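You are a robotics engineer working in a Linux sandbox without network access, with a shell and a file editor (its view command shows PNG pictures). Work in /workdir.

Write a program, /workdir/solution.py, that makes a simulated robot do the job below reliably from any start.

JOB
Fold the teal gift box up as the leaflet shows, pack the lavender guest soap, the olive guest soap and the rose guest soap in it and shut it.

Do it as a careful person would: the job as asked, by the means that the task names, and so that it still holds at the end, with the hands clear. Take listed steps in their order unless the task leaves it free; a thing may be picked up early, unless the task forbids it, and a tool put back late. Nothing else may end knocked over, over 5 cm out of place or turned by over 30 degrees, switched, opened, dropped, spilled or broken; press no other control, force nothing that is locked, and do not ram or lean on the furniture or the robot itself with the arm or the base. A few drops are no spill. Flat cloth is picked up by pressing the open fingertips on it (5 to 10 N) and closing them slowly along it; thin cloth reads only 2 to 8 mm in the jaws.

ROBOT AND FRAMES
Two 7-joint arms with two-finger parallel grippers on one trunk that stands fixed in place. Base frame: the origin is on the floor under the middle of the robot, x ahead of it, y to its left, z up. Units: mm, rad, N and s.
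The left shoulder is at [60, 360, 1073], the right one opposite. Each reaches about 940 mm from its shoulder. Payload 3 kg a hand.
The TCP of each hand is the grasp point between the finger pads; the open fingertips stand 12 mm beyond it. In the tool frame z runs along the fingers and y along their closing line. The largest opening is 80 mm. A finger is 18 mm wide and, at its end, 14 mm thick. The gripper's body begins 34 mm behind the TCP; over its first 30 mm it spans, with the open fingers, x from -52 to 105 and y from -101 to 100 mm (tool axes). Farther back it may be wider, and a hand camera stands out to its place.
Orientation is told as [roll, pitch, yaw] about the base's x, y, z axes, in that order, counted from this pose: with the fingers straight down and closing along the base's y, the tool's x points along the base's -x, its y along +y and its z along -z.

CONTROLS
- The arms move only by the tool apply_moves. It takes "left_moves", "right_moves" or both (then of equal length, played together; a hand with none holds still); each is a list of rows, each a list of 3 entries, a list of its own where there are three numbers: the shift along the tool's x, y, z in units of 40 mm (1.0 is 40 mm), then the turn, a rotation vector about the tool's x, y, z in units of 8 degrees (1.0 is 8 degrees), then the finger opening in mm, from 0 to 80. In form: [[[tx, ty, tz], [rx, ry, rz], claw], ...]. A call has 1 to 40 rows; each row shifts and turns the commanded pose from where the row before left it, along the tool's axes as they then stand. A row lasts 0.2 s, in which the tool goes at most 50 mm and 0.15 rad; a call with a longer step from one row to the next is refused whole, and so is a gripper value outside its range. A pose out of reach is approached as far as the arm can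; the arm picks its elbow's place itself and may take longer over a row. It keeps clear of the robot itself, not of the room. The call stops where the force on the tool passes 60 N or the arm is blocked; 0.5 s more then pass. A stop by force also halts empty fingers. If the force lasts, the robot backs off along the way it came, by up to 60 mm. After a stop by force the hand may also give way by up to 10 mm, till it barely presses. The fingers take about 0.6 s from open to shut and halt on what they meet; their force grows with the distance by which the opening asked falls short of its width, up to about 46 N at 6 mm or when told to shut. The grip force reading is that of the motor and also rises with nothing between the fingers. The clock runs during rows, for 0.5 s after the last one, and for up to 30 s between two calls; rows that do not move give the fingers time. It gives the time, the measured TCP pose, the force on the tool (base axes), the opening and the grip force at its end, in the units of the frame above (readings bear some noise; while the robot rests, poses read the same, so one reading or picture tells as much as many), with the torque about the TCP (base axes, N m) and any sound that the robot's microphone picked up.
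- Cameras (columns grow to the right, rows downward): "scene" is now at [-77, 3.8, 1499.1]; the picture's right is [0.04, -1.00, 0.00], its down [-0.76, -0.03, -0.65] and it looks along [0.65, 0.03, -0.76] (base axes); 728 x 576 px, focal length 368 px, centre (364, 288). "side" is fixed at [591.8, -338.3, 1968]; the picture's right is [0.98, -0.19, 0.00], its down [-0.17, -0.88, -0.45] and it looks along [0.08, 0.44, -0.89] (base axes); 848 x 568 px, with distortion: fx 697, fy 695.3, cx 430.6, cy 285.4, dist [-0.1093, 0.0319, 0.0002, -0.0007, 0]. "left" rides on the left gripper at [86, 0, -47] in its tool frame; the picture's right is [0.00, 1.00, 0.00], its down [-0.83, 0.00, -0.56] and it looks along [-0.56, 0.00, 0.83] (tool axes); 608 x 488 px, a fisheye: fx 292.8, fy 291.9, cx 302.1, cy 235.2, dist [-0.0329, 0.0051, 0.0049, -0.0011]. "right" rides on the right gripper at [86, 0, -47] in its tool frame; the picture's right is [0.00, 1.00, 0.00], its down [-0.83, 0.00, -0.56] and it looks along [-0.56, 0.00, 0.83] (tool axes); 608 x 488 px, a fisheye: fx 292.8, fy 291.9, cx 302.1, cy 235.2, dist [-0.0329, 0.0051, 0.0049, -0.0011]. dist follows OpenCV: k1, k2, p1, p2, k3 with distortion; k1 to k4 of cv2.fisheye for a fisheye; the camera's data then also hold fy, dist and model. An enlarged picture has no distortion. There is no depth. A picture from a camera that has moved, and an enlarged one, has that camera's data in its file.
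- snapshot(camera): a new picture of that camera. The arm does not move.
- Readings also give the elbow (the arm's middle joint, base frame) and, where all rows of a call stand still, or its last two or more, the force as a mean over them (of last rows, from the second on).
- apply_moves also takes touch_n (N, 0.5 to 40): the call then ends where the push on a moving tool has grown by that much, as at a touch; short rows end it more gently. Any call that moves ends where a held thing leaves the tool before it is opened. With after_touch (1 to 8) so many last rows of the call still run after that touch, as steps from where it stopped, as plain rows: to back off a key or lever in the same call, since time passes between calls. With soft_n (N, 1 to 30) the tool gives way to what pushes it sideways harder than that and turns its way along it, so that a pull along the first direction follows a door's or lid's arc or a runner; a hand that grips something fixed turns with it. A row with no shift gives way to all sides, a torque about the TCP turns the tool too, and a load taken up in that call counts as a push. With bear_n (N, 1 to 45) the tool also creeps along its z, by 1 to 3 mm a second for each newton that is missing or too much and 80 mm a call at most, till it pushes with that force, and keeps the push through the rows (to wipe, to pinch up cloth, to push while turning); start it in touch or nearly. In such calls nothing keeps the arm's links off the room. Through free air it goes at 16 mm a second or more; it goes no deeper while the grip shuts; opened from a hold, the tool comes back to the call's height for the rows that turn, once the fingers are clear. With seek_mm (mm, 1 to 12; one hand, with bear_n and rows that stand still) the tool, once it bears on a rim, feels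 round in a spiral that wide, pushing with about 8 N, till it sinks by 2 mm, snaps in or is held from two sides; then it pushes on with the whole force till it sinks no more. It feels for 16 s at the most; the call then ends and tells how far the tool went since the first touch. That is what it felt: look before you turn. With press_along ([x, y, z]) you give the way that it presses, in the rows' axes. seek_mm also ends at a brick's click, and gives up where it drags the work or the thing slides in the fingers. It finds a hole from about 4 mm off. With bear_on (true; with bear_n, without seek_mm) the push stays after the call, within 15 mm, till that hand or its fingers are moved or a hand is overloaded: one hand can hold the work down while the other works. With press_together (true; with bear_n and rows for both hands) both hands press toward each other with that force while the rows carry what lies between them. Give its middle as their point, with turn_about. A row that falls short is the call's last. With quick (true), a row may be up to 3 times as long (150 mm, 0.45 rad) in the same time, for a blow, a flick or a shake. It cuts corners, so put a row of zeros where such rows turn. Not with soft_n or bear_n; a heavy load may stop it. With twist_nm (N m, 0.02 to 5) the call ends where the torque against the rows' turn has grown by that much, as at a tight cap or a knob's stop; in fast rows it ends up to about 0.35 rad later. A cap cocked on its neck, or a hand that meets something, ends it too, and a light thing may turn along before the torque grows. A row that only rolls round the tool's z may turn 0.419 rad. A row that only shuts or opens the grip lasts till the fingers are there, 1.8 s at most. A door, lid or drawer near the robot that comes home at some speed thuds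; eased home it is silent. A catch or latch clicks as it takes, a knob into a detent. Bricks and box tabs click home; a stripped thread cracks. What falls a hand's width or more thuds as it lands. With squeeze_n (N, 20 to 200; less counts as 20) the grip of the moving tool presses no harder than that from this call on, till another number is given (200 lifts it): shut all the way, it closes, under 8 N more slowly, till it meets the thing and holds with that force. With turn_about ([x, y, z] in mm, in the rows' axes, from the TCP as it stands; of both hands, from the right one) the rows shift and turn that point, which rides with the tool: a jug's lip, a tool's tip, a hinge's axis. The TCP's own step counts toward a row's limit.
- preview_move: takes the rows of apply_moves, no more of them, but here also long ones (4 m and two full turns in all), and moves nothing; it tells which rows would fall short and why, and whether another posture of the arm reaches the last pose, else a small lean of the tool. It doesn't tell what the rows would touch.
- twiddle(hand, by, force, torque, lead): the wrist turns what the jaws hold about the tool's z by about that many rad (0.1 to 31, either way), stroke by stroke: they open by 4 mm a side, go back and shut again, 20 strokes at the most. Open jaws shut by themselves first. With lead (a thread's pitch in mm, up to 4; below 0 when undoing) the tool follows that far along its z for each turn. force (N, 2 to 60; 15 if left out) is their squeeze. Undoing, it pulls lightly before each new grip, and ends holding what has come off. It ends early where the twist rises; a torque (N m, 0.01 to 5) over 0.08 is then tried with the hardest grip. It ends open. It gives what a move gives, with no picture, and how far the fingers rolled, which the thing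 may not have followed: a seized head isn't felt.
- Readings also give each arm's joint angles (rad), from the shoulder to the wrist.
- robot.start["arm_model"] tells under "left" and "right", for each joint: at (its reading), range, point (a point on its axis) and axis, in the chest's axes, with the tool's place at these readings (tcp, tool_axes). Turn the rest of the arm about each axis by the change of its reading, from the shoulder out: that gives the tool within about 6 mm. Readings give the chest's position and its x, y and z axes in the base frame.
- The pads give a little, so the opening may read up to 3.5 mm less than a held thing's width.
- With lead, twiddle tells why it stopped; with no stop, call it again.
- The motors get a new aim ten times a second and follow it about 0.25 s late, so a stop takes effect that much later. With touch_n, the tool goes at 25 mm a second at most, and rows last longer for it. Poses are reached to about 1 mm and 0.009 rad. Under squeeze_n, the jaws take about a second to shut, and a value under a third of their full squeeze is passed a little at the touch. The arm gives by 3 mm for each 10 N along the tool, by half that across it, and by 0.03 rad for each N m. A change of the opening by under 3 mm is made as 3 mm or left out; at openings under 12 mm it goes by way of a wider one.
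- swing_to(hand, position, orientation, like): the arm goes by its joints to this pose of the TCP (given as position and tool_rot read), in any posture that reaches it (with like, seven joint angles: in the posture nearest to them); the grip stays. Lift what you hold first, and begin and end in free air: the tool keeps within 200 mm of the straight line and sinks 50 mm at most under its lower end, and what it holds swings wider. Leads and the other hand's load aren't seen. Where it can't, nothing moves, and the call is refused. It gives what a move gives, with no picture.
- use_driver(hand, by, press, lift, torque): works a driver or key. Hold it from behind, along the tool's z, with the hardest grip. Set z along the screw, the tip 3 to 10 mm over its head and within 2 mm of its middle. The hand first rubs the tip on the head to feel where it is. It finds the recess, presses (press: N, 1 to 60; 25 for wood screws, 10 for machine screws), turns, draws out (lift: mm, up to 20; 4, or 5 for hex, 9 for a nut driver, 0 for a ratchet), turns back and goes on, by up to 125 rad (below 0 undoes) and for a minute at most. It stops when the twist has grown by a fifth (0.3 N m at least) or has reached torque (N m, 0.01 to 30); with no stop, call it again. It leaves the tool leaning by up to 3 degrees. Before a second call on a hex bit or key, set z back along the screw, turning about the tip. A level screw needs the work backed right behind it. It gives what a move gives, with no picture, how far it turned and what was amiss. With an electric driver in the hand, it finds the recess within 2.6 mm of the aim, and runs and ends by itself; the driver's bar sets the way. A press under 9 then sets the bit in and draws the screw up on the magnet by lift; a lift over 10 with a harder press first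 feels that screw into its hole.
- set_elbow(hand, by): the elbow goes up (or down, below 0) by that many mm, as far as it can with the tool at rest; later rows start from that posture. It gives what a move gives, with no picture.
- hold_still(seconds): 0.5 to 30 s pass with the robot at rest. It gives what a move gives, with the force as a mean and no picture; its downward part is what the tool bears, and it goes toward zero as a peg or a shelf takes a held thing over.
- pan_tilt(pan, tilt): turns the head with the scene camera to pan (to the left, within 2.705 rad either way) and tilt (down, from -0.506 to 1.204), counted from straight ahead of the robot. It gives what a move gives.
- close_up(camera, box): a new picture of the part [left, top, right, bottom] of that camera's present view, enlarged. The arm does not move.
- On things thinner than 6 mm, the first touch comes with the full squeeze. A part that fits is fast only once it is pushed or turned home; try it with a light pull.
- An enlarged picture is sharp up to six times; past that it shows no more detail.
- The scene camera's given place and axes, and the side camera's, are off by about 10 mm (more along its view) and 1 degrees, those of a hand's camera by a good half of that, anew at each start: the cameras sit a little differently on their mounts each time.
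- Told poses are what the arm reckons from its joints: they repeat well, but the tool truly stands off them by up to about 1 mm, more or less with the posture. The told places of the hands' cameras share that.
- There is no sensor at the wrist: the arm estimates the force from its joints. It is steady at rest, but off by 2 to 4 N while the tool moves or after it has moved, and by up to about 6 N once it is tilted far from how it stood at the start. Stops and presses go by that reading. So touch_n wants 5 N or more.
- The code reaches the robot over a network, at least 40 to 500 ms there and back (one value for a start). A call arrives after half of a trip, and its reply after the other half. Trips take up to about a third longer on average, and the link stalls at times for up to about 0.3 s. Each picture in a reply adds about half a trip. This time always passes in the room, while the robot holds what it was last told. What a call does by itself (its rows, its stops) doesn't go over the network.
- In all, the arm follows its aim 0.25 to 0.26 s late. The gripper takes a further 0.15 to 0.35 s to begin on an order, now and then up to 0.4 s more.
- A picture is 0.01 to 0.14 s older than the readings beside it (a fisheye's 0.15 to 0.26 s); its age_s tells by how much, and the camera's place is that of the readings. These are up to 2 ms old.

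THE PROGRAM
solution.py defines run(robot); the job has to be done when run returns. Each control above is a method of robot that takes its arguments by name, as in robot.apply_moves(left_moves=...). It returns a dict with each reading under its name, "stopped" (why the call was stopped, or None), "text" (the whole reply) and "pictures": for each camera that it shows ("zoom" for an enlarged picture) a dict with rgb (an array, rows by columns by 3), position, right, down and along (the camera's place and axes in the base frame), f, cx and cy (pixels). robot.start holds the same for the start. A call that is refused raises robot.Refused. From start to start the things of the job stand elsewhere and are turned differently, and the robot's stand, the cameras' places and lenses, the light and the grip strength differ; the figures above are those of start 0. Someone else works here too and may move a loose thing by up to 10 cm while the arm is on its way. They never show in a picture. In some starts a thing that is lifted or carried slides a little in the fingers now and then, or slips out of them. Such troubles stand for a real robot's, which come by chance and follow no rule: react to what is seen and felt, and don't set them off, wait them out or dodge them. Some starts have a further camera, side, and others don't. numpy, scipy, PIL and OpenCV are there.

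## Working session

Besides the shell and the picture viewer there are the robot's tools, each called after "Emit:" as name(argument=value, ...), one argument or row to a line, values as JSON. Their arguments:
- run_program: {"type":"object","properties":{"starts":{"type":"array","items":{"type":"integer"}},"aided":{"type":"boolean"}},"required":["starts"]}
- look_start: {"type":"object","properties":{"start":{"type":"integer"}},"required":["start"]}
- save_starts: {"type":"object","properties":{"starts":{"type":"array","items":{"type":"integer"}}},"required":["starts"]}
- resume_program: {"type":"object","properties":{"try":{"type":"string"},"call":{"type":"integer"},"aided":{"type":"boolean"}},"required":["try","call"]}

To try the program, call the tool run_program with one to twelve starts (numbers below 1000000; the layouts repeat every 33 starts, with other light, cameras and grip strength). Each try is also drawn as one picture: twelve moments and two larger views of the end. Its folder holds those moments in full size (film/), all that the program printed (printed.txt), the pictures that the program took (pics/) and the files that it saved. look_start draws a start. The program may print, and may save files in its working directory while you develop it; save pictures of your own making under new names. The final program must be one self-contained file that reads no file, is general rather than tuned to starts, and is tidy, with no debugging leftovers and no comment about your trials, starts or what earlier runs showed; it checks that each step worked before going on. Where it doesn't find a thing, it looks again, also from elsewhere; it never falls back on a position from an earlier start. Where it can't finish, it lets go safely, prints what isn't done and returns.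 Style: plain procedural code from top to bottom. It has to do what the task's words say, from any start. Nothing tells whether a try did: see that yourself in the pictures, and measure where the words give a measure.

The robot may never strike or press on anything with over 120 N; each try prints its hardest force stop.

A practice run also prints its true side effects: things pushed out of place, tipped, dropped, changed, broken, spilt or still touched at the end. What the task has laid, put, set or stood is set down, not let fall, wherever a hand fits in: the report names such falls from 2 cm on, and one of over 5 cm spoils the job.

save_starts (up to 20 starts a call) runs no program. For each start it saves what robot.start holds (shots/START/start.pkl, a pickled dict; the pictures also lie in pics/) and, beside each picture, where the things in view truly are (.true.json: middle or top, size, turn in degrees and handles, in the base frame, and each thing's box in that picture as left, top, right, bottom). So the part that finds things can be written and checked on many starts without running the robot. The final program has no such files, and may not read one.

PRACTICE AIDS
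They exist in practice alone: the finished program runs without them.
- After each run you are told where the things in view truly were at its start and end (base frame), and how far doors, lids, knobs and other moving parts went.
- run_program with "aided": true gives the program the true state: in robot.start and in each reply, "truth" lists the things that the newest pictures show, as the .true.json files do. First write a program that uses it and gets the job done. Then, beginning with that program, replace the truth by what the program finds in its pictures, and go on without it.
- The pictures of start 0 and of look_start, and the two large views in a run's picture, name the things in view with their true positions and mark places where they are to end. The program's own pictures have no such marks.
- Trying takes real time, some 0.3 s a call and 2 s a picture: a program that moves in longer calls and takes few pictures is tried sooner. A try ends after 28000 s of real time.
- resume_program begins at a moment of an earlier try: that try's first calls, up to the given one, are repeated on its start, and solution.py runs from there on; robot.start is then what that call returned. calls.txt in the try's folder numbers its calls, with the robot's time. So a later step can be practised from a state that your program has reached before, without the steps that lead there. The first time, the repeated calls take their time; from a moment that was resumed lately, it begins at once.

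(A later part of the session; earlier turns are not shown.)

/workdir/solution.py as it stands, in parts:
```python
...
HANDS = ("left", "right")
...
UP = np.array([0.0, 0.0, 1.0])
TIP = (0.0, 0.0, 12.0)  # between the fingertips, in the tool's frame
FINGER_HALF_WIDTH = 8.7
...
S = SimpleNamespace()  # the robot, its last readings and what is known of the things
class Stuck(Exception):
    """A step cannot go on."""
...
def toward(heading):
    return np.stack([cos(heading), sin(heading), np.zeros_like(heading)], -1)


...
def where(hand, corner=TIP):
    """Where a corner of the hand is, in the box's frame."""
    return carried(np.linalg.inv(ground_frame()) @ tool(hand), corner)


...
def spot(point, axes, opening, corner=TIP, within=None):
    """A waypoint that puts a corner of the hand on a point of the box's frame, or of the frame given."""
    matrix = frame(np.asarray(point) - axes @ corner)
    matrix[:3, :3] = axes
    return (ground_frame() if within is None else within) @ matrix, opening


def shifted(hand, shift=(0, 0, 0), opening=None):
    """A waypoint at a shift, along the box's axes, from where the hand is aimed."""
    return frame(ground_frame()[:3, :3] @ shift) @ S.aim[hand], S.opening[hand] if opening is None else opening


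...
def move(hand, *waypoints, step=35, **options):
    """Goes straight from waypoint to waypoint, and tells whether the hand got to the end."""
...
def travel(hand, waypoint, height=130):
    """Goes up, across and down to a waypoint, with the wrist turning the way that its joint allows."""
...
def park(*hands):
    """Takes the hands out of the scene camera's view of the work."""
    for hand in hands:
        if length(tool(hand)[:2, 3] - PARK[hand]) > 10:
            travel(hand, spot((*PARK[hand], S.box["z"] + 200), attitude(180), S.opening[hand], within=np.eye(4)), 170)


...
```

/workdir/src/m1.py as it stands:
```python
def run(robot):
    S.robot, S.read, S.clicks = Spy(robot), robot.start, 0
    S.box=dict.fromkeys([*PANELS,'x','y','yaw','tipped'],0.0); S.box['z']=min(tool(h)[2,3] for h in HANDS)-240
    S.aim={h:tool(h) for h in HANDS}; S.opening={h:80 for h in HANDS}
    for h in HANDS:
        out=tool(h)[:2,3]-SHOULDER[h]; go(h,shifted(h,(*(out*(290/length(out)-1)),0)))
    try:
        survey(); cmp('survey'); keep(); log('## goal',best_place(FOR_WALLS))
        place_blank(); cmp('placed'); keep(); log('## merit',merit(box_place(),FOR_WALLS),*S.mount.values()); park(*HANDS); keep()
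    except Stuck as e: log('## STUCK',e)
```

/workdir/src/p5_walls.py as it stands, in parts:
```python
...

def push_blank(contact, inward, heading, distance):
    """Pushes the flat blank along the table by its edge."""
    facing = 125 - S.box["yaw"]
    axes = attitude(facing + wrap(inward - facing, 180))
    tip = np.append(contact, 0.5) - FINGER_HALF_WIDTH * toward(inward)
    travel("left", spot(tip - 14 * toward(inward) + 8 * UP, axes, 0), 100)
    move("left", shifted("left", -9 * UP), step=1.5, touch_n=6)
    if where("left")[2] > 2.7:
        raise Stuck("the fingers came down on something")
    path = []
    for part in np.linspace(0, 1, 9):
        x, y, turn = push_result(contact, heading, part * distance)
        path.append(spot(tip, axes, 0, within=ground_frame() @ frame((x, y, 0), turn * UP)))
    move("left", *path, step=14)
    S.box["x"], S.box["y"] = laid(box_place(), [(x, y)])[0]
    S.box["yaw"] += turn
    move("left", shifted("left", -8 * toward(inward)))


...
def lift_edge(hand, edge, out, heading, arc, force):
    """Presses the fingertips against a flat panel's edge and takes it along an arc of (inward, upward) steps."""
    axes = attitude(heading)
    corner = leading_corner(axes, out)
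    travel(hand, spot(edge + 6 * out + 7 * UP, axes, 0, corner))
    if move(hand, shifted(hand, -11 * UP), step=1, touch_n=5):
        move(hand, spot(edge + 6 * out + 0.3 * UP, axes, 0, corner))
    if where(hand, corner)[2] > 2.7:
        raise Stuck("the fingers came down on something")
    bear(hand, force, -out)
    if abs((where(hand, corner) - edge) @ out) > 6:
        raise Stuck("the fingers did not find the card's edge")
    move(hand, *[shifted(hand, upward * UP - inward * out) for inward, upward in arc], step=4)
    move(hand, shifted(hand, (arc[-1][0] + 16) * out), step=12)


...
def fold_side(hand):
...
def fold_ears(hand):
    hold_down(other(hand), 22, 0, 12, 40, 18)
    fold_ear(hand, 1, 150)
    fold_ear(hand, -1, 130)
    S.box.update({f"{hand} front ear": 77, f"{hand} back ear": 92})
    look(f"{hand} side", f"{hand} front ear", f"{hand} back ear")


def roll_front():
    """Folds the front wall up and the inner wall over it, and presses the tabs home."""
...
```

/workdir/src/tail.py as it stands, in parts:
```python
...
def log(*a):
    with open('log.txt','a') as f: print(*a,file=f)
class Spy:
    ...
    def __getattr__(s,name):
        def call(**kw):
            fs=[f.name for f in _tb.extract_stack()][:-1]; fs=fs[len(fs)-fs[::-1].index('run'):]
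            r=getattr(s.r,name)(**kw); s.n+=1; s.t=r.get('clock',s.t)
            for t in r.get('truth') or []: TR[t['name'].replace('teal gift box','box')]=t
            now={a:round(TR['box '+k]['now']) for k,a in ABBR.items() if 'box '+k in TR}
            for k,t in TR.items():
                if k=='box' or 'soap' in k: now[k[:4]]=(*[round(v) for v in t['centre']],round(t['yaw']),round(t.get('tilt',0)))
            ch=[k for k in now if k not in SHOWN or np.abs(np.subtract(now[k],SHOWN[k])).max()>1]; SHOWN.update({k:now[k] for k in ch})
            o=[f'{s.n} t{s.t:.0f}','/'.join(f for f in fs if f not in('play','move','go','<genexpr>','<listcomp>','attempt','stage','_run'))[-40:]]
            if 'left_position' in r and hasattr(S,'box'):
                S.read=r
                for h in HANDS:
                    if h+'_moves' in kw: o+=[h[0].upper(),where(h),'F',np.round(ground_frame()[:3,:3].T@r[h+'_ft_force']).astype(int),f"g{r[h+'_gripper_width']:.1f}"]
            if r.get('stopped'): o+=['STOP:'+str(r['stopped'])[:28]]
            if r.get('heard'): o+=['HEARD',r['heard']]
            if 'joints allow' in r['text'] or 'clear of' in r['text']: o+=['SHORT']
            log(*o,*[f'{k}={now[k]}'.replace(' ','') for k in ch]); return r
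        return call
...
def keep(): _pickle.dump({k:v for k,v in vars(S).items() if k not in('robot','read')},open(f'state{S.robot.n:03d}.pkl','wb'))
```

```bash
cd /workdir; for d in $(ls -d runs/* | tail -4); do echo $d; grep '##' $d/log.txt | cut -c1-200; done
```

```text
runs/032_start0
## survey 19 t40 [627. 318. -25.] err [-0.1  0.1 -0.1 -0.5] 
## goal [550. 250. -90.]
## look 1.00  26 t60 [569. 255. -39.] err [-0.5 -0.5 -0.1  0.1] 
## look 1.00  33 t78 [525. 336. -54.] err [ 0.  -0.  -0.1 -0.1] 
## look 1.00  40 t94 [538. 276. -71.] err [ 0.6  0.3 -0.1  0.5] 
## look 1.00  47 t110 [544. 233. -89.] err [-0.4  0.  -0.1  0.4] 
## placed 53 t122 [543. 233. -89.] err [-1.3  0.3 -0.1  0.4] 
## merit 26.650120689820092 [ -3.  -12.2  -7.4  -0.3   0.6   0.3] [ 0.1 -3.   5.   0.2 -0.5  0.1] [ 3.9  2.5  0.3  0.4 -0.   0.1]
runs/032_start18
## survey 19 t35 [521. 292.  -7.] err [-0.4  0.5 -0.7  0.1] 
## goal [520. 270. -85.]
## look 1.00  26 t46 [523. 291.  -8.] err [-0.5  0.4 -0.7  0.3] 
## look 1.00  33 t57 [525. 291.  -9.] err [-0.5  0.6 -0.7  0.1] 
## look 1.00  40 t73 [452. 302. -26.] err [ 0.6 -0.4 -0.7  0.3] 
## look 1.00  47 t84 [452. 302. -26.] err [ 0.6 -0.4 -0.7  0.3] 
## look 1.00  54 t94 [454. 300. -27.] err [ 0.2 -0.3 -0.7  0.2] 
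## look 1.00  61 t104 [454. 300. -27.] err [ 0.1 -0.3 -0.7  0.2] 
## look 1.00  68 t116 [464. 295. -31.] err [-0.1  0.5 -0.7 -0.1] 
## look 0.10  75 t127 [496. 273. -45.] err [ 21.7 -16.7  -0.7 -12.2] 
## look 1.00  77 t127 [474. 291. -33.] err [-0.2  0.6 -0.7 -0.3] 
## look 1.00  84 t140 [479. 284. -36.] err [-0.3 -0.2 -0.7  0.4] 
## look 1.00  91 t155 [442. 319. -47.] err [ 0.4  0.1 -0.7  0.6] 
## look 1.00  98 t167 [474. 295. -57.] err [-0.1  0.7 -0.7  0.3] 
## look 1.00  105 t181 [492. 273. -62.] err [ 0.3  0.1 -0.7 -0.3] 
## look 1.00  113 t196 [510. 239. -78.] err [-0.6  0.3 -0.7  0.6] 
## look 1.00  121 t212 [526. 248. -81.] err [-0.4  0.6 -0.7 -0.1] 
## look 0.99  128 t228 [523. 269. -84.] err [-0.6  0.7 -0.7  0.5] 
## placed 134 t238 [524. 269. -85.] err [-0.4  1.2 -0.7  0.5] 
## merit 31.177636667548022 [ 2.2 -7.7 17.6  0.3 -0.6  1. ] [-1.7 -6.8 -8.3  0.3 -0.1 -0.5] [ 5.6  6.   1.2  0.7 -0.2 -0.1]
runs/032_start37
## survey 19 t36 [ 683.  278. -175.] err [-0.2 -0.6 -0.1  0.3] 
## goal [580. 190. -90.]
## look 1.00  27 t56 [ 670.  346. -161.] err [-0.1 -0.7 -0.1 -0.2] 
## look 1.00  34 t72 [ 610.  324. -144.] err [-0.4 -0.7 -0.1 -0.5] 
## look 1.00  41 t90 [ 564.  244. -128.] err [ 0.5 -0.  -0.1 -0.5] 
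## look 1.00  48 t108 [ 585.  274. -112.] err [ 0.1 -0.3 -0.1  0.3] 
## look 1.00  55 t124 [ 555.  215. -103.] err [ 0.7 -0.3 -0.1  0.4] 
## look 1.00  62 t138 [591. 194. -92.] err [-0.1 -0.3 -0.1  0. ] 
## placed 68 t149 [590. 194. -92.] err [-0.7  0.  -0.1  0. ] 
## merit 40.82117971945045 [-4.3  1.2 -8.5  0.9 -0.   0.2] [-5.8  4.5 -4.4 -0.2 -0.1 -0.1] [-6.3  3.3  6.   0.7  0.5 -0.6]
runs/032_start7
## survey 19 t38 [698. 343.  43.] err [ 0.4 -0.7 -0.3  0.3] 
## goal [520. 280. -80.]
## look 0.95  26 t56 [664. 365.  33.] err [ 0.9 -0.7 -0.3 -0. ] 
## look 1.00  33 t73 [623. 335.  21.] err [ 1.  -0.4 -0.3 -0.6] 
## look 1.00  40 t91 [564. 310.   4.] err [ 1.5 -0.3 -0.3 -0.4] 
## look 1.00  47 t103 [573. 310.   0.] err [ 0.8 -0.5 -0.3  0.1] 
## look 1.00  54 t120 [529. 309. -12.] err [ 0.8 -0.8 -0.3  0.4] 
## look 1.00  61 t131 [551. 306. -22.] err [ 0.7 -0.7 -0.3  0.2] 
## look 1.00  68 t144 [564. 303. -28.] err [ 0.5 -1.  -0.3  0.3] 
## look 1.00  75 t156 [570. 299. -31.] err [ 0.6 -0.1 -0.3 -0.5] 
## look 1.00  83 t175 [530. 241. -45.] err [ 0.8 -0.2 -0.3  0.4] 
## look 0.61  90 t196 [564. 289. -60.] err [ 1.2  0.  -0.3 -0.5] 
## look 1.00  97 t212 [538. 359. -78.] err [ 0.4 -0.2 -0.3 -0. ] 
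## look 0.99  104 t228 [537. 284. -75.] err [ 0.6 -0.4 -0.3  0.2] 
## look 1.00  111 t246 [517. 283. -78.] err [ 0.4 -0.1 -0.3 -0.6] 
## placed 117 t256 [516. 282. -78.] err [-0.5 -0.8 -0.3 -0.5] 
## merit 5.510286106543395 [ -2.5   5.2 -23.8  -0.7  -0.1   0.5] [-3.4 -2.1  3.8 -0.7 -0.  -0.1] [ 0.9  1.  -7.3 -0.3  0.3  0.1]
```

```bash
cd /workdir; sed -n '20,38p' runs/032_start18/log.txt | cut -c1-170; grep -v touch runs/032_start7/log.txt | grep STOP | cut -c1-150; sed -n '20,25p' runs/032_start18/calls.txt | cut -c1-250; ls runs/032_start18/film
```

```text
## survey 19 t35 [521. 292.  -7.] err [-0.4  0.5 -0.7  0.1] 
## goal [520. 270. -85.]
20 t39 place_blank/push_blank/travel L [-156.3  183.4    8.2] F [0 0 0] g0.0 SHORT
21 t41 place_blank/push_blank L [-155.9  183.3    0.7] F [-1  0  1] g0.0 STOP:stopped in row 7 (left hand) SHORT
22 t42 place_blank/push_blank L [-136.7  185.2    0.6] F [-1  1  0] g9.9 STOP:stopped in row 4 (left hand) SHORT box=(523,291,750,-8,0)
23 t43 place_blank/push_blank L [-236.6  123.5    0.8] F [-1  1  1] g0.0 SHORT
24 t45 place_blank/look/park/travel/rise L [-236.4  124.   170.3] F [0 0 0] g0.0 SHORT
25 t46 place_blank/look/park/travel L [-287.7  113.6  200.4] F [0 1 0] g0.0 SHORT
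26 t46 place_blank/look/box_close_up/close_up
## look 1.00  26 t46 [523. 291.  -8.] err [-0.5  0.4 -0.7  0.3] 
27 t49 place_blank/push_blank/travel L [-155.   182.5    7.4] F [-1  0 -1] g0.0 SHORT
28 t51 place_blank/push_blank L [-155.2  182.6    0.6] F [-1  1 -2] g0.0 STOP:stopped in row 6 (left hand) SHORT
29 t53 place_blank/push_blank L [-135.4  185.9    0.6] F [-1  0  0] g0.0 STOP:stopped in row 4 (left hand) SHORT box=(526,290,750,-9,0)
30 t53 place_blank/push_blank L [-235.2  124.9    0.7] F [1 0 1] g0.0 SHORT
31 t56 place_blank/look/park/travel/rise L [-236.3  124.2  169.4] F [ 0 -1 -2] g0.0 SHORT
32 t57 place_blank/look/park/travel L [-291.5  110.5  200.8] F [0 0 0] g0.0 SHORT
33 t57 place_blank/look/box_close_up/close_up
## look 1.00  33 t57 [525. 291.  -9.] err [-0.5  0.6 -0.7  0.1] 
34 t62 place_blank/push_blank/travel L [165.7 -35.7   5.8] F [-1  1  0] g0.0 SHORT
21 t46 place_blank/push_blank L [ -51.6 -186.5    0.6] F [ 0 -1  3] g0.0 STOP:stopped in row 6 (left hand) SHORT
43 t98 place_blank/push_blank L [-123.4  195.4   -0.3] F [-3 -1 -1] g7.3 STOP:stopped in row 7 (left hand) SHORT box=(572,311,750,0,0)
49 t110 place_blank/push_blank L [164.9 -78.1   0.6] F [1 1 3] g0.0 STOP:stopped in row 7 (left hand) SHORT
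57 t126 place_blank/push_blank L [-83.6 215.2   0.5] F [1 1 3] g0.0 STOP:stopped in row 8 (left hand) SHORT box=(550,307,750,-22,0)
63 t136 place_blank/push_blank L [-154.9  183.2    0.6] F [1 1 3] g0.0 STOP:stopped in row 6 (left hand) SHORT
64 t138 place_blank/push_blank L [-108.8  203.2    0.7] F [-1  0  3] g0.0 STOP:stopped in row 7 (left hand) SHORT box=(563,304,750,-28,0)
71 t151 place_blank/push_blank L [-125.   189.4    0.6] F [-1  1  4] g0.0 STOP:stopped in row 7 (left hand) SHORT box=(569,299,750,-30,0)
99 t219 place_blank/push_blank L [-166.4   77.3    0.8] F [0 1 2] g0.0 STOP:stopped in row 6 (left hand) SHORT
20 38.6 s apply_moves
21 40.8 s apply_moves
22 42.1 s apply_moves
23 42.9 s apply_moves
24 45.3 s apply_moves
25 46.5 s apply_moves
00_0s.png
01_16s.png
02_39s.png
03_57s.png
04_76s.png
05_94s.png
06_107s.png
07_127s.png
08_144s.png
09_176s.png
10_207s.png
11_242s.png
```

View /workdir/runs/032_start18/film.png

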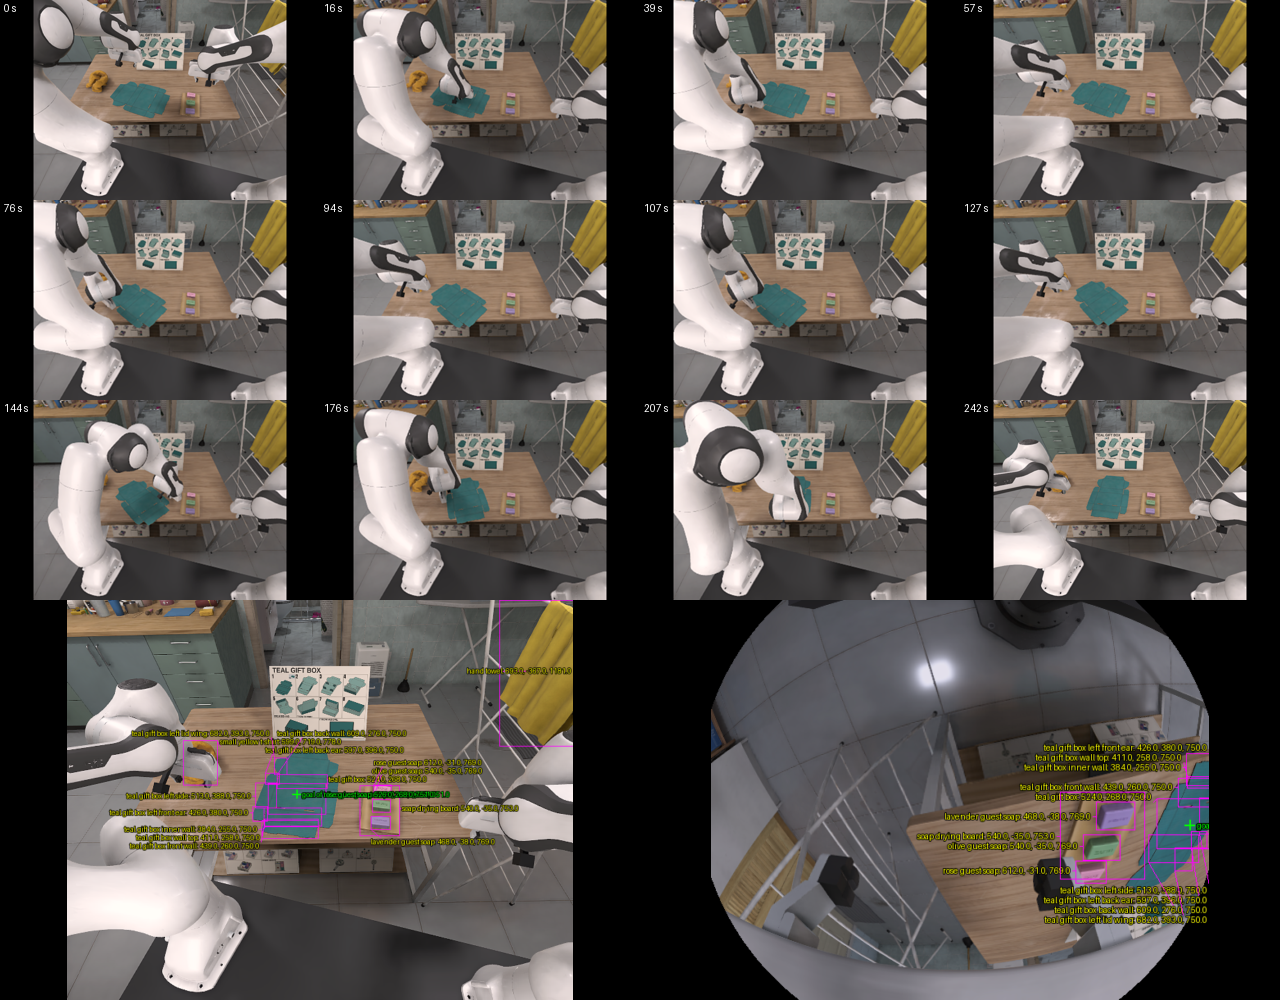

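```bash
cd /workdir && python - <<'E'
s=open('src/p5_walls.py').read()
s=s.replace('''    tip = np.append(contact, 0.5) - FINGER_HALF_WIDTH * toward(inward)
    travel("left", spot(tip - 14 * toward(inward) + 8 * UP, axes, 0), 100)
    move("left", shifted("left", -9 * UP), step=1.5, touch_n=6)
    if where("left")[2] > 2.7:
        raise Stuck("the fingers came down on something")
''','''    tip = np.append(contact, 0) - FINGER_HALF_WIDTH * toward(inward)
    tip[2] = come_down("left", tip - 14 * toward(inward), axes) + 1
''').replace('move("left", *path, step=14)','move("left", *path, step=5, touch_n=10)')
s=s.replace('''def push_blank''','''def come_down(hand, point, axes, corner=TIP):
    """Lowers the shut fingers to the table beside the card, and gives the height at which they touch it."""
    travel(hand, spot(point + 7 * UP, axes, 0, corner))
    if move(hand, shifted(hand, -11 * UP), step=1, touch_n=5):  # they are beyond the table's edge
        move(hand, spot(point + 0.6 * UP, axes, 0, corner))
    if where(hand, corner)[2] > 2.7:
        raise Stuck("the fingers came down on something")
    return where(hand, corner)[2]


def push_blank''')
s=s.replace('''    travel(hand, spot(edge + 6 * out + 7 * UP, axes, 0, corner))
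    if move(hand, shifted(hand, -11 * UP), step=1, touch_n=5):
        move(hand, spot(edge + 6 * out + 0.3 * UP, axes, 0, corner))
    if where(hand, corner)[2] > 2.7:
        raise Stuck("the fingers came down on something")
''','''    come_down(hand, edge + 6 * out, axes, corner)
''')
open('src/p5_walls.py','w').write(s)
s=open('src/tail.py').read()
s=s.replace("""o+=['STOP:'+str(r['stopped'])[:28]]""","""o+=['touch' if 'touch' in r['stopped'] else 'STOP:'+r['stopped'][26:150]]""")
s=s.replace("""            if 'joints allow' in r['text'] or 'clear of' in r['text']: o+=['SHORT']\n""","""            with open('text.txt','a') as f: print(s.n,[l for l in r['text'].split('\\n') if not l.startswith(('left_','right_','chest','head','clock')) or 'joint' in l],file=f)\n""")
open('src/tail.py','w').write(s)
s=open('src/m1.py').read()
s=s.replace("park(*HANDS); keep()\n","""park(*HANDS); keep()
        for h in HANDS: fold_side(h); keep()
        for h in HANDS: fold_ears(h); keep()
        roll_front(); keep(); log('## clicks',S.clicks)
""")
open('src/m1.py','w').write(s)
E
cat > b.sh <<'E'
#!/bin/bash
cd /workdir; cat src/p*.py src/tail.py src/$1.py > solution.py; python -c "import ast;ast.parse(open('solution.py').read())"; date
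E
chmod +x b.sh; ./b.sh m1
```

```text
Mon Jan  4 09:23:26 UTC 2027
```

Emit:
run_program(
  starts=[7,18,47],
  aided=true,
)

```text
start 7: the program ran to its end; ended at 491 s after 190 calls; force stops 0; side effects: gift box is still touched; gift box inner is still touched; gift box lid is still touched; picture: runs/033_start7/film.png
truly, at the start (base frame, mm): teal gift box middle [696.0, 344.0, 750.0], turned 43.0 degrees; lavender guest soap middle [761.0, -45.0, 769.0], turned 19.0 degrees; teal gift box inside top [695.0, 345.0, 751.0], turned 43.0 degrees; olive guest soap middle [741.0, 25.0, 769.0], turned 16.0 degrees; rose guest soap middle [721.0, 94.0, 769.0], turned 13.0 degrees; teal gift box left lid wing middle [501.0, 392.0, 750.0], turned to 0.0 degrees (shut 90.0, open 0.0); teal gift box lid middle [582.0, 465.0, 750.0], turned to -0.0 degrees (shut 90.0, open 0.0); teal gift box lid flap middle [530.0, 520.0, 750.0], turned to 0.0 degrees (shut 90.0, open 0.0); teal gift box back wall middle [637.0, 407.0, 750.0], turned to -0.0 degrees (shut 90.0, open 0.0); teal gift box left back ear middle [550.0, 323.0, 750.0], turned to 0.0 degrees (shut 90.0, open 0.0); teal gift box right lid wing middle [660.0, 542.0, 750.0], turned to 0.0 degrees (shut 90.0, open 0.0); teal gift box left side middle [609.0, 261.0, 750.0], turned to 0.0 degrees (shut 90.0, open 0.0); teal gift box right back ear middle [725.0, 489.0, 750.0], turned to 0.0 degrees (shut 90.0, open 0.0); teal gift box right side middle [784.0, 427.0, 750.0], turned to 0.0 degrees (shut 90.0, open 0.0); hand towel middle [710.0, -305.0, 1181.0], its own corners [[589.0, -321.0, 1053.0], [828.0, -304.0, 1055.0], [823.0, -281.0, 1063.0], [592.0, -309.0, 1064.0]],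 6% lying open; teal gift box front wall middle [755.0, 282.0, 750.0], turned to -0.0 degrees (shut 90.0, open 0.0)
truly, at the end (base frame, mm): teal gift box middle [534.0, 284.0, 750.0], turned -79.0 degrees; lavender guest soap middle [761.0, -45.0, 769.0], turned 19.0 degrees; teal gift box inside top [535.0, 284.0, 751.0], turned -79.0 degrees; olive guest soap middle [741.0, 25.0, 769.0], turned 16.0 degrees; rose guest soap middle [721.0, 94.0, 769.0], turned 13.0 degrees; teal gift box back wall middle [618.0, 300.0, 750.0], turned to -0.0 degrees (shut 90.0, open 0.0); teal gift box right front ear middle [492.0, 207.0, 774.0], turned to 96.8 degrees (shut 90.0, open 0.0); teal gift box wall top middle [474.0, 273.0, 798.0], turned to 88.0 degrees (shut 90.0, open 0.0); teal gift box right side middle [551.0, 189.0, 774.0], turned to 89.1 degrees (shut 90.0, open 0.0); teal gift box inner wall middle [501.0, 278.0, 796.0], turned to 9.8 degrees (shut 90.0, open 0.0); teal gift box left back ear middle [581.0, 364.0, 774.0], turned to 83.0 degrees (shut 90.0, open 0.0); teal gift box lid middle [697.0, 314.0, 750.0], turned to 0.0 degrees (shut 90.0, open 0.0); teal gift box front wall middle [472.0, 272.0, 774.0], turned to 87.2 degrees (shut 90.0, open 0.0); teal gift box right back ear middle [605.0, 226.0, 774.0], turned to 88.2 degrees (shut 90.0, open 0.0); teal gift box left lid wing middle [680.0, 423.0, 750.0], turned to 0.0 degrees (shut 90.0, open 0.0); teal gift box left side middle [516.0, 379.0, 774.0], turned to 88.7 degrees (shut 90.0, open 0.0)
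truly, parts that move: teal gift box left lid wing turns from 90 (shut) to 0 (open) degrees: 0 at the start, 0 to 0 on the way, 0 at the end; teal gift box lid turns from 90 (shut) to 0 (open) degrees: -0 at the start, -0 to -0 on the way, 0 at the end; teal gift box lid flap turns from 90 (shut) to 0 (open) degrees: 0 at the start, 0 to 0 on the way, 0 at the end; teal gift box back wall turns from 90 (shut) to 0 (open) degrees: -0 at the start, -0 to 1 on the way, -0 at the end; teal gift box left back ear turns from 90 (shut) to 0 (open) degrees: 0 at the start, 0 to 140.7 on the way, 83 at the end; teal gift box right lid wing turns from 90 (shut) to 0 (open) degrees: 0 at the start, 0 to 0 on the way, 0 at the end; teal gift box left side turns from 90 (shut) to 0 (open) degrees: 0 at the start, 0 to 131.4 on the way, 88.7 at the end; teal gift box right back ear turns from 90 (shut) to 0 (open) degrees: 0 at the start, 0 to 150.8 on the way, 88.2 at the end

start 18: the program ran to its end; ended at 425 s after 174 calls; force stops 0; side effects: gift box is still touched; gift box lid is still touched; gift box right front ear is still touched; picture: runs/033_start18/film.png
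truly, at the start (base frame, mm): teal gift box middle [519.0, 292.0, 750.0], turned -7.0 degrees; lavender guest soap middle [468.0, -38.0, 769.0], turned -84.0 degrees; teal gift box inside top [520.0, 294.0, 751.0], turned -7.0 degrees; olive guest soap middle [540.0, -35.0, 769.0], turned -87.0 degrees; rose guest soap middle [612.0, -31.0, 769.0], turned -90.0 degrees; soap drying board middle [540.0, -35.0, 753.0], turned -87.0 degrees; teal gift box back wall middle [530.0, 378.0, 750.0], turned to -0.0 degrees (shut 90.0, open 0.0); teal gift box lid middle [540.0, 458.0, 750.0], turned to -0.0 degrees (shut 90.0, open 0.0); teal gift box right back ear middle [649.0, 362.0, 750.0], turned to 0.0 degrees (shut 90.0, open 0.0); teal gift box right lid wing middle [649.0, 447.0, 750.0], turned to 0.0 degrees (shut 90.0, open 0.0); teal gift box lid flap middle [549.0, 533.0, 750.0], turned to 0.0 degrees (shut 90.0, open 0.0); teal gift box right side middle [639.0, 278.0, 750.0], turned to 0.0 degrees (shut 90.0, open 0.0); teal gift box left lid wing middle [431.0, 474.0, 750.0], turned to 0.0 degrees (shut 90.0, open 0.0); teal gift box left back ear middle [410.0, 392.0, 750.0], turned to 0.0 degrees (shut 90.0, open 0.0); teal gift box left side middle [400.0, 307.0, 750.0], turned to 0.0 degrees (shut 90.0, open 0.0); teal gift box front wall middle [509.0, 207.0, 750.0], turned to -0.0 degrees (shut 90.0, open 0.0)
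truly, at the end (base frame, mm): teal gift box middle [520.0, 259.0, 750.0], turned -82.0 degrees; lavender guest soap middle [468.0, -38.0, 769.0], turned -84.0 degrees; teal gift box inside top [521.0, 260.0, 751.0], turned -82.0 degrees; olive guest soap middle [540.0, -35.0, 769.0], turned -87.0 degrees; rose guest soap middle [612.0, -31.0, 769.0], turned -90.0 degrees; teal gift box back wall middle [605.0, 271.0, 750.0], turned to -0.0 degrees (shut 90.0, open 0.0); teal gift box right front ear middle [456.0, 177.0, 774.0], turned to 55.3 degrees (shut 90.0, open 0.0); teal gift box lid middle [684.0, 283.0, 750.0], turned to 0.0 degrees (shut 90.0, open 0.0); teal gift box front wall middle [435.0, 247.0, 750.0], turned to 0.1 degrees (shut 90.0, open 0.0); teal gift box right side middle [533.0, 164.0, 774.0], turned to 89.4 degrees (shut 90.0, open 0.0); teal gift box left back ear middle [570.0, 349.0, 782.0], turned to 82.1 degrees (shut 90.0, open 0.0); teal gift box right back ear middle [588.0, 199.0, 774.0], turned to 87.9 degrees (shut 90.0, open 0.0); teal gift box wall top middle [408.0, 243.0, 750.0], turned to 0.1 degrees (shut 90.0, open 0.0); teal gift box inner wall middle [381.0, 240.0, 750.0], turned to 0.1 degrees (shut 90.0, open 0.0); teal gift box left lid wing middle [672.0, 392.0, 750.0], turned to 0.0 degrees (shut 90.0, open 0.0); teal gift box left front ear middle [437.0, 331.0, 782.0], turned to 63.0 degrees (shut 90.0, open 0.0)
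truly, parts that move: teal gift box back wall turns from 90 (shut) to 0 (open) degrees: -0 at the start, -0 to -0 on the way, -0 at the end; teal gift box lid turns from 90 (shut) to 0 (open) degrees: -0 at the start, -0 to -0 on the way, 0 at the end; teal gift box right back ear turns from 90 (shut) to 0 (open) degrees: 0 at the start, 0 to 150.3 on the way, 87.9 at the end; teal gift box right lid wing turns from 90 (shut) to 0 (open) degrees: 0 at the start, 0 to 0 on the way, 0 at the end; teal gift box lid flap turns from 90 (shut) to 0 (open) degrees: 0 at the start, 0 to 0 on the way, 0 at the end; teal gift box right side turns from 90 (shut) to 0 (open) degrees: 0 at the start, 0 to 130.8 on the way, 89.4 at the end; teal gift box left lid wing turns from 90 (shut) to 0 (open) degrees: 0 at the start, 0 to 0 on the way, 0 at the end; teal gift box left back ear turns from 90 (shut) to 0 (open) degrees: 0 at the start, 0 to 137.5 on the way, 82.1 at the end

start 47: the program ran to its end; ended at 409 s after 146 calls; force stops 0; side effects: gift box is still touched; gift box inner is still touched; gift box lid is still touched; picture: runs/033_start47/film.png
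truly, at the start (base frame, mm): teal gift box middle [600.0, -25.0, 742.0], turned -34.0 degrees; lavender guest soap middle [562.0, -360.0, 761.0], turned -68.0 degrees; teal gift box inside top [601.0, -23.0, 744.0], turned -34.0 degrees; olive guest soap middle [630.0, -336.0, 761.0], turned -71.0 degrees; rose guest soap middle [698.0, -313.0, 761.0], turned -74.0 degrees; teal gift box back wall middle [648.0, 47.0, 742.0], turned to -0.0 degrees (shut 90.0, open 0.0); teal gift box left side middle [500.0, 42.0, 742.0], turned to 0.0 degrees (shut 90.0, open 0.0); teal gift box left back ear middle [547.0, 113.0, 742.0], turned to 0.0 degrees (shut 90.0, open 0.0); teal gift box front wall middle [553.0, -96.0, 742.0], turned to -0.0 degrees (shut 90.0, open 0.0); teal gift box left front ear middle [452.0, -31.0, 742.0], turned to -0.0 degrees (shut 90.0, open 0.0); teal gift box lid middle [692.0, 114.0, 742.0], turned to -0.0 degrees (shut 90.0, open 0.0); teal gift box wall top middle [538.0, -119.0, 742.0], turned to -0.0 degrees (shut 90.0, open 0.0); teal gift box right side middle [701.0, -91.0, 742.0], turned to 0.0 degrees (shut 90.0, open 0.0); teal gift box left lid wing middle [603.0, 177.0, 742.0], turned to 0.0 degrees (shut 90.0, open 0.0); teal gift box right back ear middle [748.0, -20.0, 742.0], turned to 0.0 degrees (shut 90.0, open 0.0); teal gift box inner wall middle [523.0, -141.0, 742.0], turned to -0.0 degrees (shut 90.0, open 0.0)
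truly, at the end (base frame, mm): teal gift box middle [619.0, 3.0, 742.0], turned -68.0 degrees; lavender guest soap middle [562.0, -360.0, 761.0], turned -68.0 degrees; teal gift box inside top [620.0, 4.0, 744.0], turned -68.0 degrees; olive guest soap middle [630.0, -336.0, 761.0], turned -71.0 degrees; rose guest soap middle [698.0, -313.0, 761.0], turned -74.0 degrees; teal gift box back wall middle [699.0, 35.0, 742.0], turned to -0.0 degrees (shut 90.0, open 0.0); teal gift box right front ear middle [589.0, -81.0, 766.0], turned to 88.6 degrees (shut 90.0, open 0.0); teal gift box inner wall middle [578.0, -13.0, 789.0], turned to 19.0 degrees (shut 90.0, open 0.0); teal gift box wall top middle [553.0, -23.0, 789.0], turned to 88.9 degrees (shut 90.0, open 0.0); teal gift box lid middle [773.0, 65.0, 742.0], turned to 0.0 degrees (shut 90.0, open 0.0); teal gift box left back ear middle [650.0, 91.0, 766.0], turned to 83.6 degrees (shut 90.0, open 0.0); teal gift box right side middle [655.0, -86.0, 766.0], turned to 89.5 degrees (shut 90.0, open 0.0); teal gift box front wall middle [556.0, -22.0, 765.0], turned to 74.2 degrees (shut 90.0, open 0.0); teal gift box right back ear middle [699.0, -40.0, 766.0], turned to 89.0 degrees (shut 90.0, open 0.0); teal gift box left lid wing middle [735.0, 168.0, 742.0], turned to 0.0 degrees (shut 90.0, open 0.0); teal gift box left side middle [583.0, 93.0, 766.0], turned to 89.6 degrees (shut 90.0, open 0.0)
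truly, parts that move: teal gift box back wall turns from 90 (shut) to 0 (open) degrees: -0 at the start, -0 to 0.8 on the way, -0 at the end; teal gift box left side turns from 90 (shut) to 0 (open) degrees: 0 at the start, 0 to 129.2 on the way, 89.6 at the end; teal gift box left back ear turns from 90 (shut) to 0 (open) degrees: 0 at the start, 0 to 143.9 on the way, 83.6 at the end; teal gift box front wall turns from 90 (shut) to 0 (open) degrees: -0 at the start, -0 to 74.2 on the way, 74.2 at the end; teal gift box left front ear turns from 90 (shut) to 0 (open) degrees: -0 at the start, -0 to 131.7 on the way, 67.4 at the end; teal gift box lid turns from 90 (shut) to 0 (open) degrees: -0 at the start, -0 to -0 on the way, 0 at the end; teal gift box wall top turns from 90 (shut) to 0 (open) degrees: -0 at the start, -0 to 92.7 on the way, 88.9 at the end; teal gift box right side turns from 90 (shut) to 0 (open) degrees: 0 at the start, 0 to 129 on the way, 89.5 at the end
```

```bash
cd /workdir; for d in $(ls -d runs/* | tail -3); do echo $d; grep -c 'look 1' $d/log.txt; grep STOP $d/log.txt | head -3 | cut -c1-200; sed -n '/## placed/,$p' $d/log.txt | grep '##' | cut -c1-200; done
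```

```text
runs/033_start18
3
8 t16 survey/touch_down L [ 0.5 46.6  3.7] F [1 0 0] g0.0 STOP:nd): the force on the tool changed by as much as was asked; the commanded pose now lies on the row's line, as far along as t
10 t20 survey/touch_down L [ 0.3 46.7  3.8] F [0 1 1] g0.0 STOP:nd): the force on the tool changed by as much as was asked; the commanded pose now lies on the row's line, as far along as t box=(521,29
21 t41 place_blank/push_blank/come_down L [-153.6  183.9    0.6] F [0 1 1] g0.0 STOP:d): the force on the tool changed by as much as was asked; the commanded pose now lies on the row's line, as far al
## placed 74 t166 [514. 268. -86.] err [-0.9  1.2 -0.6  0.1] 
## merit 33.026481713989874 [-2.7 -6.7 16.9  0.3 -0.3  1.3] [-2.1 -7.1 -8.5  0.3 -0.  -0.5] [ 7.4  6.2  0.9  0.6 -0.3  0.3]
## look 0.99 left side 93 t220 [514. 268. -86.] err [-1.5  1.7 -0.6  0.1] LS=74/75
## look 0.98 right side 111 t269 [513. 268. -86.] err [-0.9  1.9 -0.6 -0. ] RS=79/76
## look 0.98 left side,left front ear,left back ear 135 t327 [514. 268. -86.] err [-1.2  1.9 -0.6 -0.7] LS=66/66 LFE=87/63 LBE=79/82
## look 0.98 right side,right front ear,right back ear 159 t383 [515. 268. -86.] err [-0.5  1.6 -0.6 -0.6] RS=68/67 LFE=87/63 RFE=82/64 RBE=89/88
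## STUCK the right hand did not get where it was sent (stopped in row 7 (right hand): the force on the tool changed by as much as was asked; the commanded pose now lies on the row's line, as far along
runs/033_start47
3
8 t18 survey/touch_down L [-0.1 46.  33.2] F [ 1 -2 -1] g0.0 STOP:nd): the force on the tool changed by as much as was asked; the commanded pose now lies on the row's line, as far along as t
10 t22 survey/touch_down L [-0.8 45.4 32.9] F [1 1 0] g0.0 STOP:nd): the force on the tool changed by as much as was asked; the commanded pose now lies on the row's line, as far along as t
21 t50 place_blank/push_blank/come_down L [ -55.5 -189.7    0.6] F [-1 -1 -1] g0.0 STOP:d): the force on the tool changed by as much as was asked; the commanded pose now lies on the row's line, as far
## placed 47 t124 [608.   2. -69.] err [0.9 0.7 0.1 0.3] 
## merit 31.064905757090145 [ 1.6 -9.1 -8.7  0.9 -0.7 -0.1] [ 0.6 -2.  12.9 -0.1 -0.2  0.1] [ 7.2 -2.2 -1.3  0.3 -0.1  0.4]
## look 0.99 left side 66 t182 [609.   1. -69.] err [1.  0.3 0.1 0.2] LS=77/75
## look 0.99 right side 84 t238 [609.   2. -69.] err [0.3 0.6 0.1 0.1] RS=75/75
## look 0.99 left side,left front ear,left back ear 108 t304 [610.   2. -69.] err [ 0.1  0.7  0.1 -0.1] LS=66/66 LFE=80/68 LBE=95/84
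## look 0.99 right side,right front ear,right back ear 132 t368 [611.   2. -69.] err [0.4 0.7 0.1 0.1] RS=65/65 LFE=80/67 RFE=86/66 LBE=95/84 RBE=86/89
## STUCK the right hand did not get where it was sent (stopped in row 5 (right hand): the force on the tool changed by as much as was asked; the commanded pose now lies on the row's line, as far along
runs/033_start7
7
8 t18 survey/touch_down L [-1.1 46.1  4.7] F [ 3 -1  1] g0.0 STOP:nd): the force on the tool changed by as much as was asked; the commanded pose now lies on the row's line, as far along as t
10 t22 survey/touch_down L [-0.5 46.   5. ] F [ 1 -1  2] g0.0 STOP:nd): the force on the tool changed by as much as was asked; the commanded pose now lies on the row's line, as far along as t box=(698
21 t48 place_blank/push_blank/come_down L [ -52.7 -186.9    0.7] F [2 1 0] g0.0 STOP:d): the force on the tool changed by as much as was asked; the commanded pose now lies on the row's line, as far al
## placed 90 t224 [526. 282. -80.] err [-0.1 -0.7 -0.3 -0.1] 
## merit 10.147696866573131 [ -4.7   5.5 -24.1  -0.7   0.1   0.6] [-3.  -1.7  3.7 -0.7 -0.1  0. ] [ 1.1  1.1 -7.1 -0.3  0.1  0.2]
## look 0.99 left side 109 t279 [526. 282. -80.] err [-0.6 -0.7 -0.3 -0.2] LS=81/76
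## look 0.99 right side 127 t332 [527. 283. -80.] err [-0.6 -0.7 -0.3 -0.1] RS=81/74
## look 0.97 left side,left front ear,left back ear 151 t392 [529. 283. -80.] err [-0.2 -0.6 -0.3 -0.2] LS=69/68 LFE=85/64 LBE=78/83
## look 0.98 right side,right front ear,right back ear 175 t452 [530. 284. -80.] err [-0.5 -0.3 -0.3 -0.1] RS=65/65 LFE=85/64 RFE=81/67 RBE=86/88
## STUCK the right hand did not get where it was sent (stopped in row 6 (right hand): the force on the tool changed by as much as was asked; the commanded pose now lies on the row's line, as far along
```

```bash
cd /workdir; sed -i "s/'touch' if 'touch' in r\['stopped'\]/'touch' if 'as much as was asked' in r['stopped']/" src/tail.py; f() { sed 's/STOP:.*as far a[a-z ]*/touch /; s/fold_ears\///; s/roll_front\///; s/  */ /g' | cut -c1-150; }; sed -n '/^113 /,/^131 /p' runs/033_start18/log.txt | f;  for s in 18 47 7; do echo; grep roll_front runs/033_start$s/log.txt | tail -n +5 | f; done
```

```text
113 t276 hold_down/press_on/touch_down R [21.3 0.8 5.7] F [0 2 1] g40.0 touch 
114 t278 hold_down/press_on/bear R [19.4 2.8 5.5] F [ 3 0 18] g40.0 box=(516,269,750,-86,0)
115 t281 fold_ear/travel L [-110.1 63.7 62. ] F [-1 0 0] g79.6
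116 t284 fold_ear L [-97.7 63.8 14.4] F [-1 -2 1] g79.6
117 t287 fold_ear L [-63.1 41.5 17.1] F [-2 1 -1] g79.6 LS=78 LBE=64
118 t288 fold_ear/grip L [-64. 41.7 16.4] F [-2 1 -1] g39.8 LS=76 LBE=95
119 t291 fold_ear L [-62.8 16. 15.8] F [-1 1 0] g39.6 STOP:nd): the force on the tool changed by as much as was asked (hand on the other arm); the com
120 t296 fold_ear/wait
121 t299 fold_ear L [-61.6 31.2 17.4] F [-1 -1 0] g39.6 LS=69 LBE=117 box=(518,269,750,-86,0)
122 t301 fold_ear/rise L [-61.8 30.5 99.9] F [ 2 0 -1] g39.6 LBE=82
123 t303 fold_ear/travel L [-109.6 -63.6 62. ] F [-1 0 -1] g79.6
124 t305 fold_ear L [-98.4 -64.1 14. ] F [0 0 0] g79.6
125 t309 fold_ear L [-63.9 -42.1 17.1] F [ 0 -2 -1] g79.9 LS=77 LFE=56
126 t310 fold_ear/grip L [-63.9 -41.8 17.5] F [ 0 -2 0] g39.8 LS=75 LFE=81
127 t312 fold_ear L [-61.4 -18.7 15.5] F [-4 -9 1] g39.8 LS=73 LFE=123
128 t313 fold_ear L [-61.6 -30.9 17.2] F [-1 -1 -1] g39.8 LS=70 LFE=104
129 t315 fold_ear/rise L [-62.2 -31.8 99.6] F [ 0 -1 0] g39.8 LS=66 LFE=63
130 t316 look/park/travel/rise L [-62.4 -32. 170.9] F [ 0 0 -2] g39.8
131 t319 look/park/travel L [-252.6 -146.5 198.3] F [-1 0 -1] g39.8

164 t398 lift_edge/come_down R [ 53.2 -185.8 -4.3] F [0 2 0] g0.0
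165 t399 lift_edge/come_down R [ 53.3 -183.8 1.1] F [ 1 2 -1] g0.0
166 t401 lift_edge/bear R [ 52.8 -179.1 0.8] F [ 2 -8 2] g0.0 RFE=69
167 t407 lift_edge R [ 53.2 -122.2 76.5] F [ 0 2 -1] g0.0 RFE=64
168 t410 lift_edge R [ 53.4 -190.2 75.5] F [1 3 0] g0.0
169 t411 roll_front R [ 66.1 -191.5 6. ] F [0 2 2] g0.0
170 t417 roll_front R [ 66.2 -98. 76.6] F [-1 1 0] g0.0
171 t418 roll_front R [ 66.3 -117.2 74. ] F [1 2 1] g0.0
172 t419 grip R [ 66.5 -117.5 74.3] F [1 2 1] g38.1
173 t424 roll_front R [ 62.3 -53.1 56.4] F [-4 0 8] g38.3 RS=73
174 t425 roll_front R [ 58.6 -52. 43.3] F [-3 1 3] g38.1 touch RS=89 RFE=55 box=(520,259,750,-82,0)

137 t386 lift_edge/come_down R [ 53.2 -184.6 1.5] F [-1 1 1] g0.0 touch 
138 t388 lift_edge/bear R [ 52.8 -177.2 1.5] F [ 1 -7 4] g0.0 RFE=72
139 t394 lift_edge R [ 51.9 -122.7 76.6] F [ 0 -2 0] g0.0 RFE=66 WT=8 box=(613,1,742,-69,0)
140 t396 lift_edge R [ 52.4 -192.2 75.7] F [-1 0 0] g0.0
141 t398 roll_front R [ 66. -191.8 6.2] F [0 1 0] g0.0
142 t400 roll_front R [ 66.7 -171.8 9.3] F [ 2 -8 3] g0.0 touch WT=10 box=(616,2,742,-69,0)
143 t402 roll_front R [ 66.5 -116.8 74.2] F [-1 -3 0] g0.0 FW=21 WT=51 IW=14 box=(619,4,743,-68,1)
144 t403 grip R [ 65.9 -116. 75.2] F [-1 -3 1] g37.6 FW=26 WT=66
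145 t408 roll_front R [ 65.6 -50.5 54.1] F [-3 0 6] g38.0 LS=89 RS=90 RFE=98 FW=70 WT=93
146 t409 roll_front R [ 65.5 -47.4 52.3] F [-2 0 4] g37.8 touch RFE=89 FW=74 WT=89 IW=19

180 t468 lift_edge/come_down R [ 53.5 -186. -5.2] F [1 0 0] g0.0
181 t468 lift_edge/come_down R [ 52.7 -184. 1.2] F [ 0 -1 -1] g0.0
182 t470 lift_edge/bear R [ 52.4 -177.2 0.6] F [ 1 -6 -2] g0.0 RFE=72
183 t476 lift_edge R [ 52.7 -123.1 76.7] F [ 0 -2 -1] g0.0 RFE=67 FW=4 WT=9
184 t478 lift_edge R [ 53. -191.9 76.1] F [ 0 -1 -1] g0.0
185 t480 roll_front R [ 66.4 -191. 6.5] F [-1 -1 0] g0.0
186 t483 roll_front R [ 64.8 -168.7 17.4] F [ 3 -9 3] g0.0 touch WT=18 IW=5 box=(534,284,750,-80,0)
187 t484 roll_front R [ 65.5 -114.9 75.7] F [-1 -2 0] g0.0 FW=31 WT=45 IW=12
188 t485 grip R [ 65.4 -114.5 76.6] F [ 0 -3 1] g37.5 FW=39 WT=57
189 t489 roll_front R [ 65.8 -48.5 57.4] F [-1 0 11] g38.6 LS=83 RS=82 RFE=117 FW=87 WT=73 IW=14
190 t491 roll_front R [ 65.7 -46.7 50. ] F [ 1 -1 2] g38.1 touch LS=89 RS=89 RFE=97 WT=88 IW=10
```

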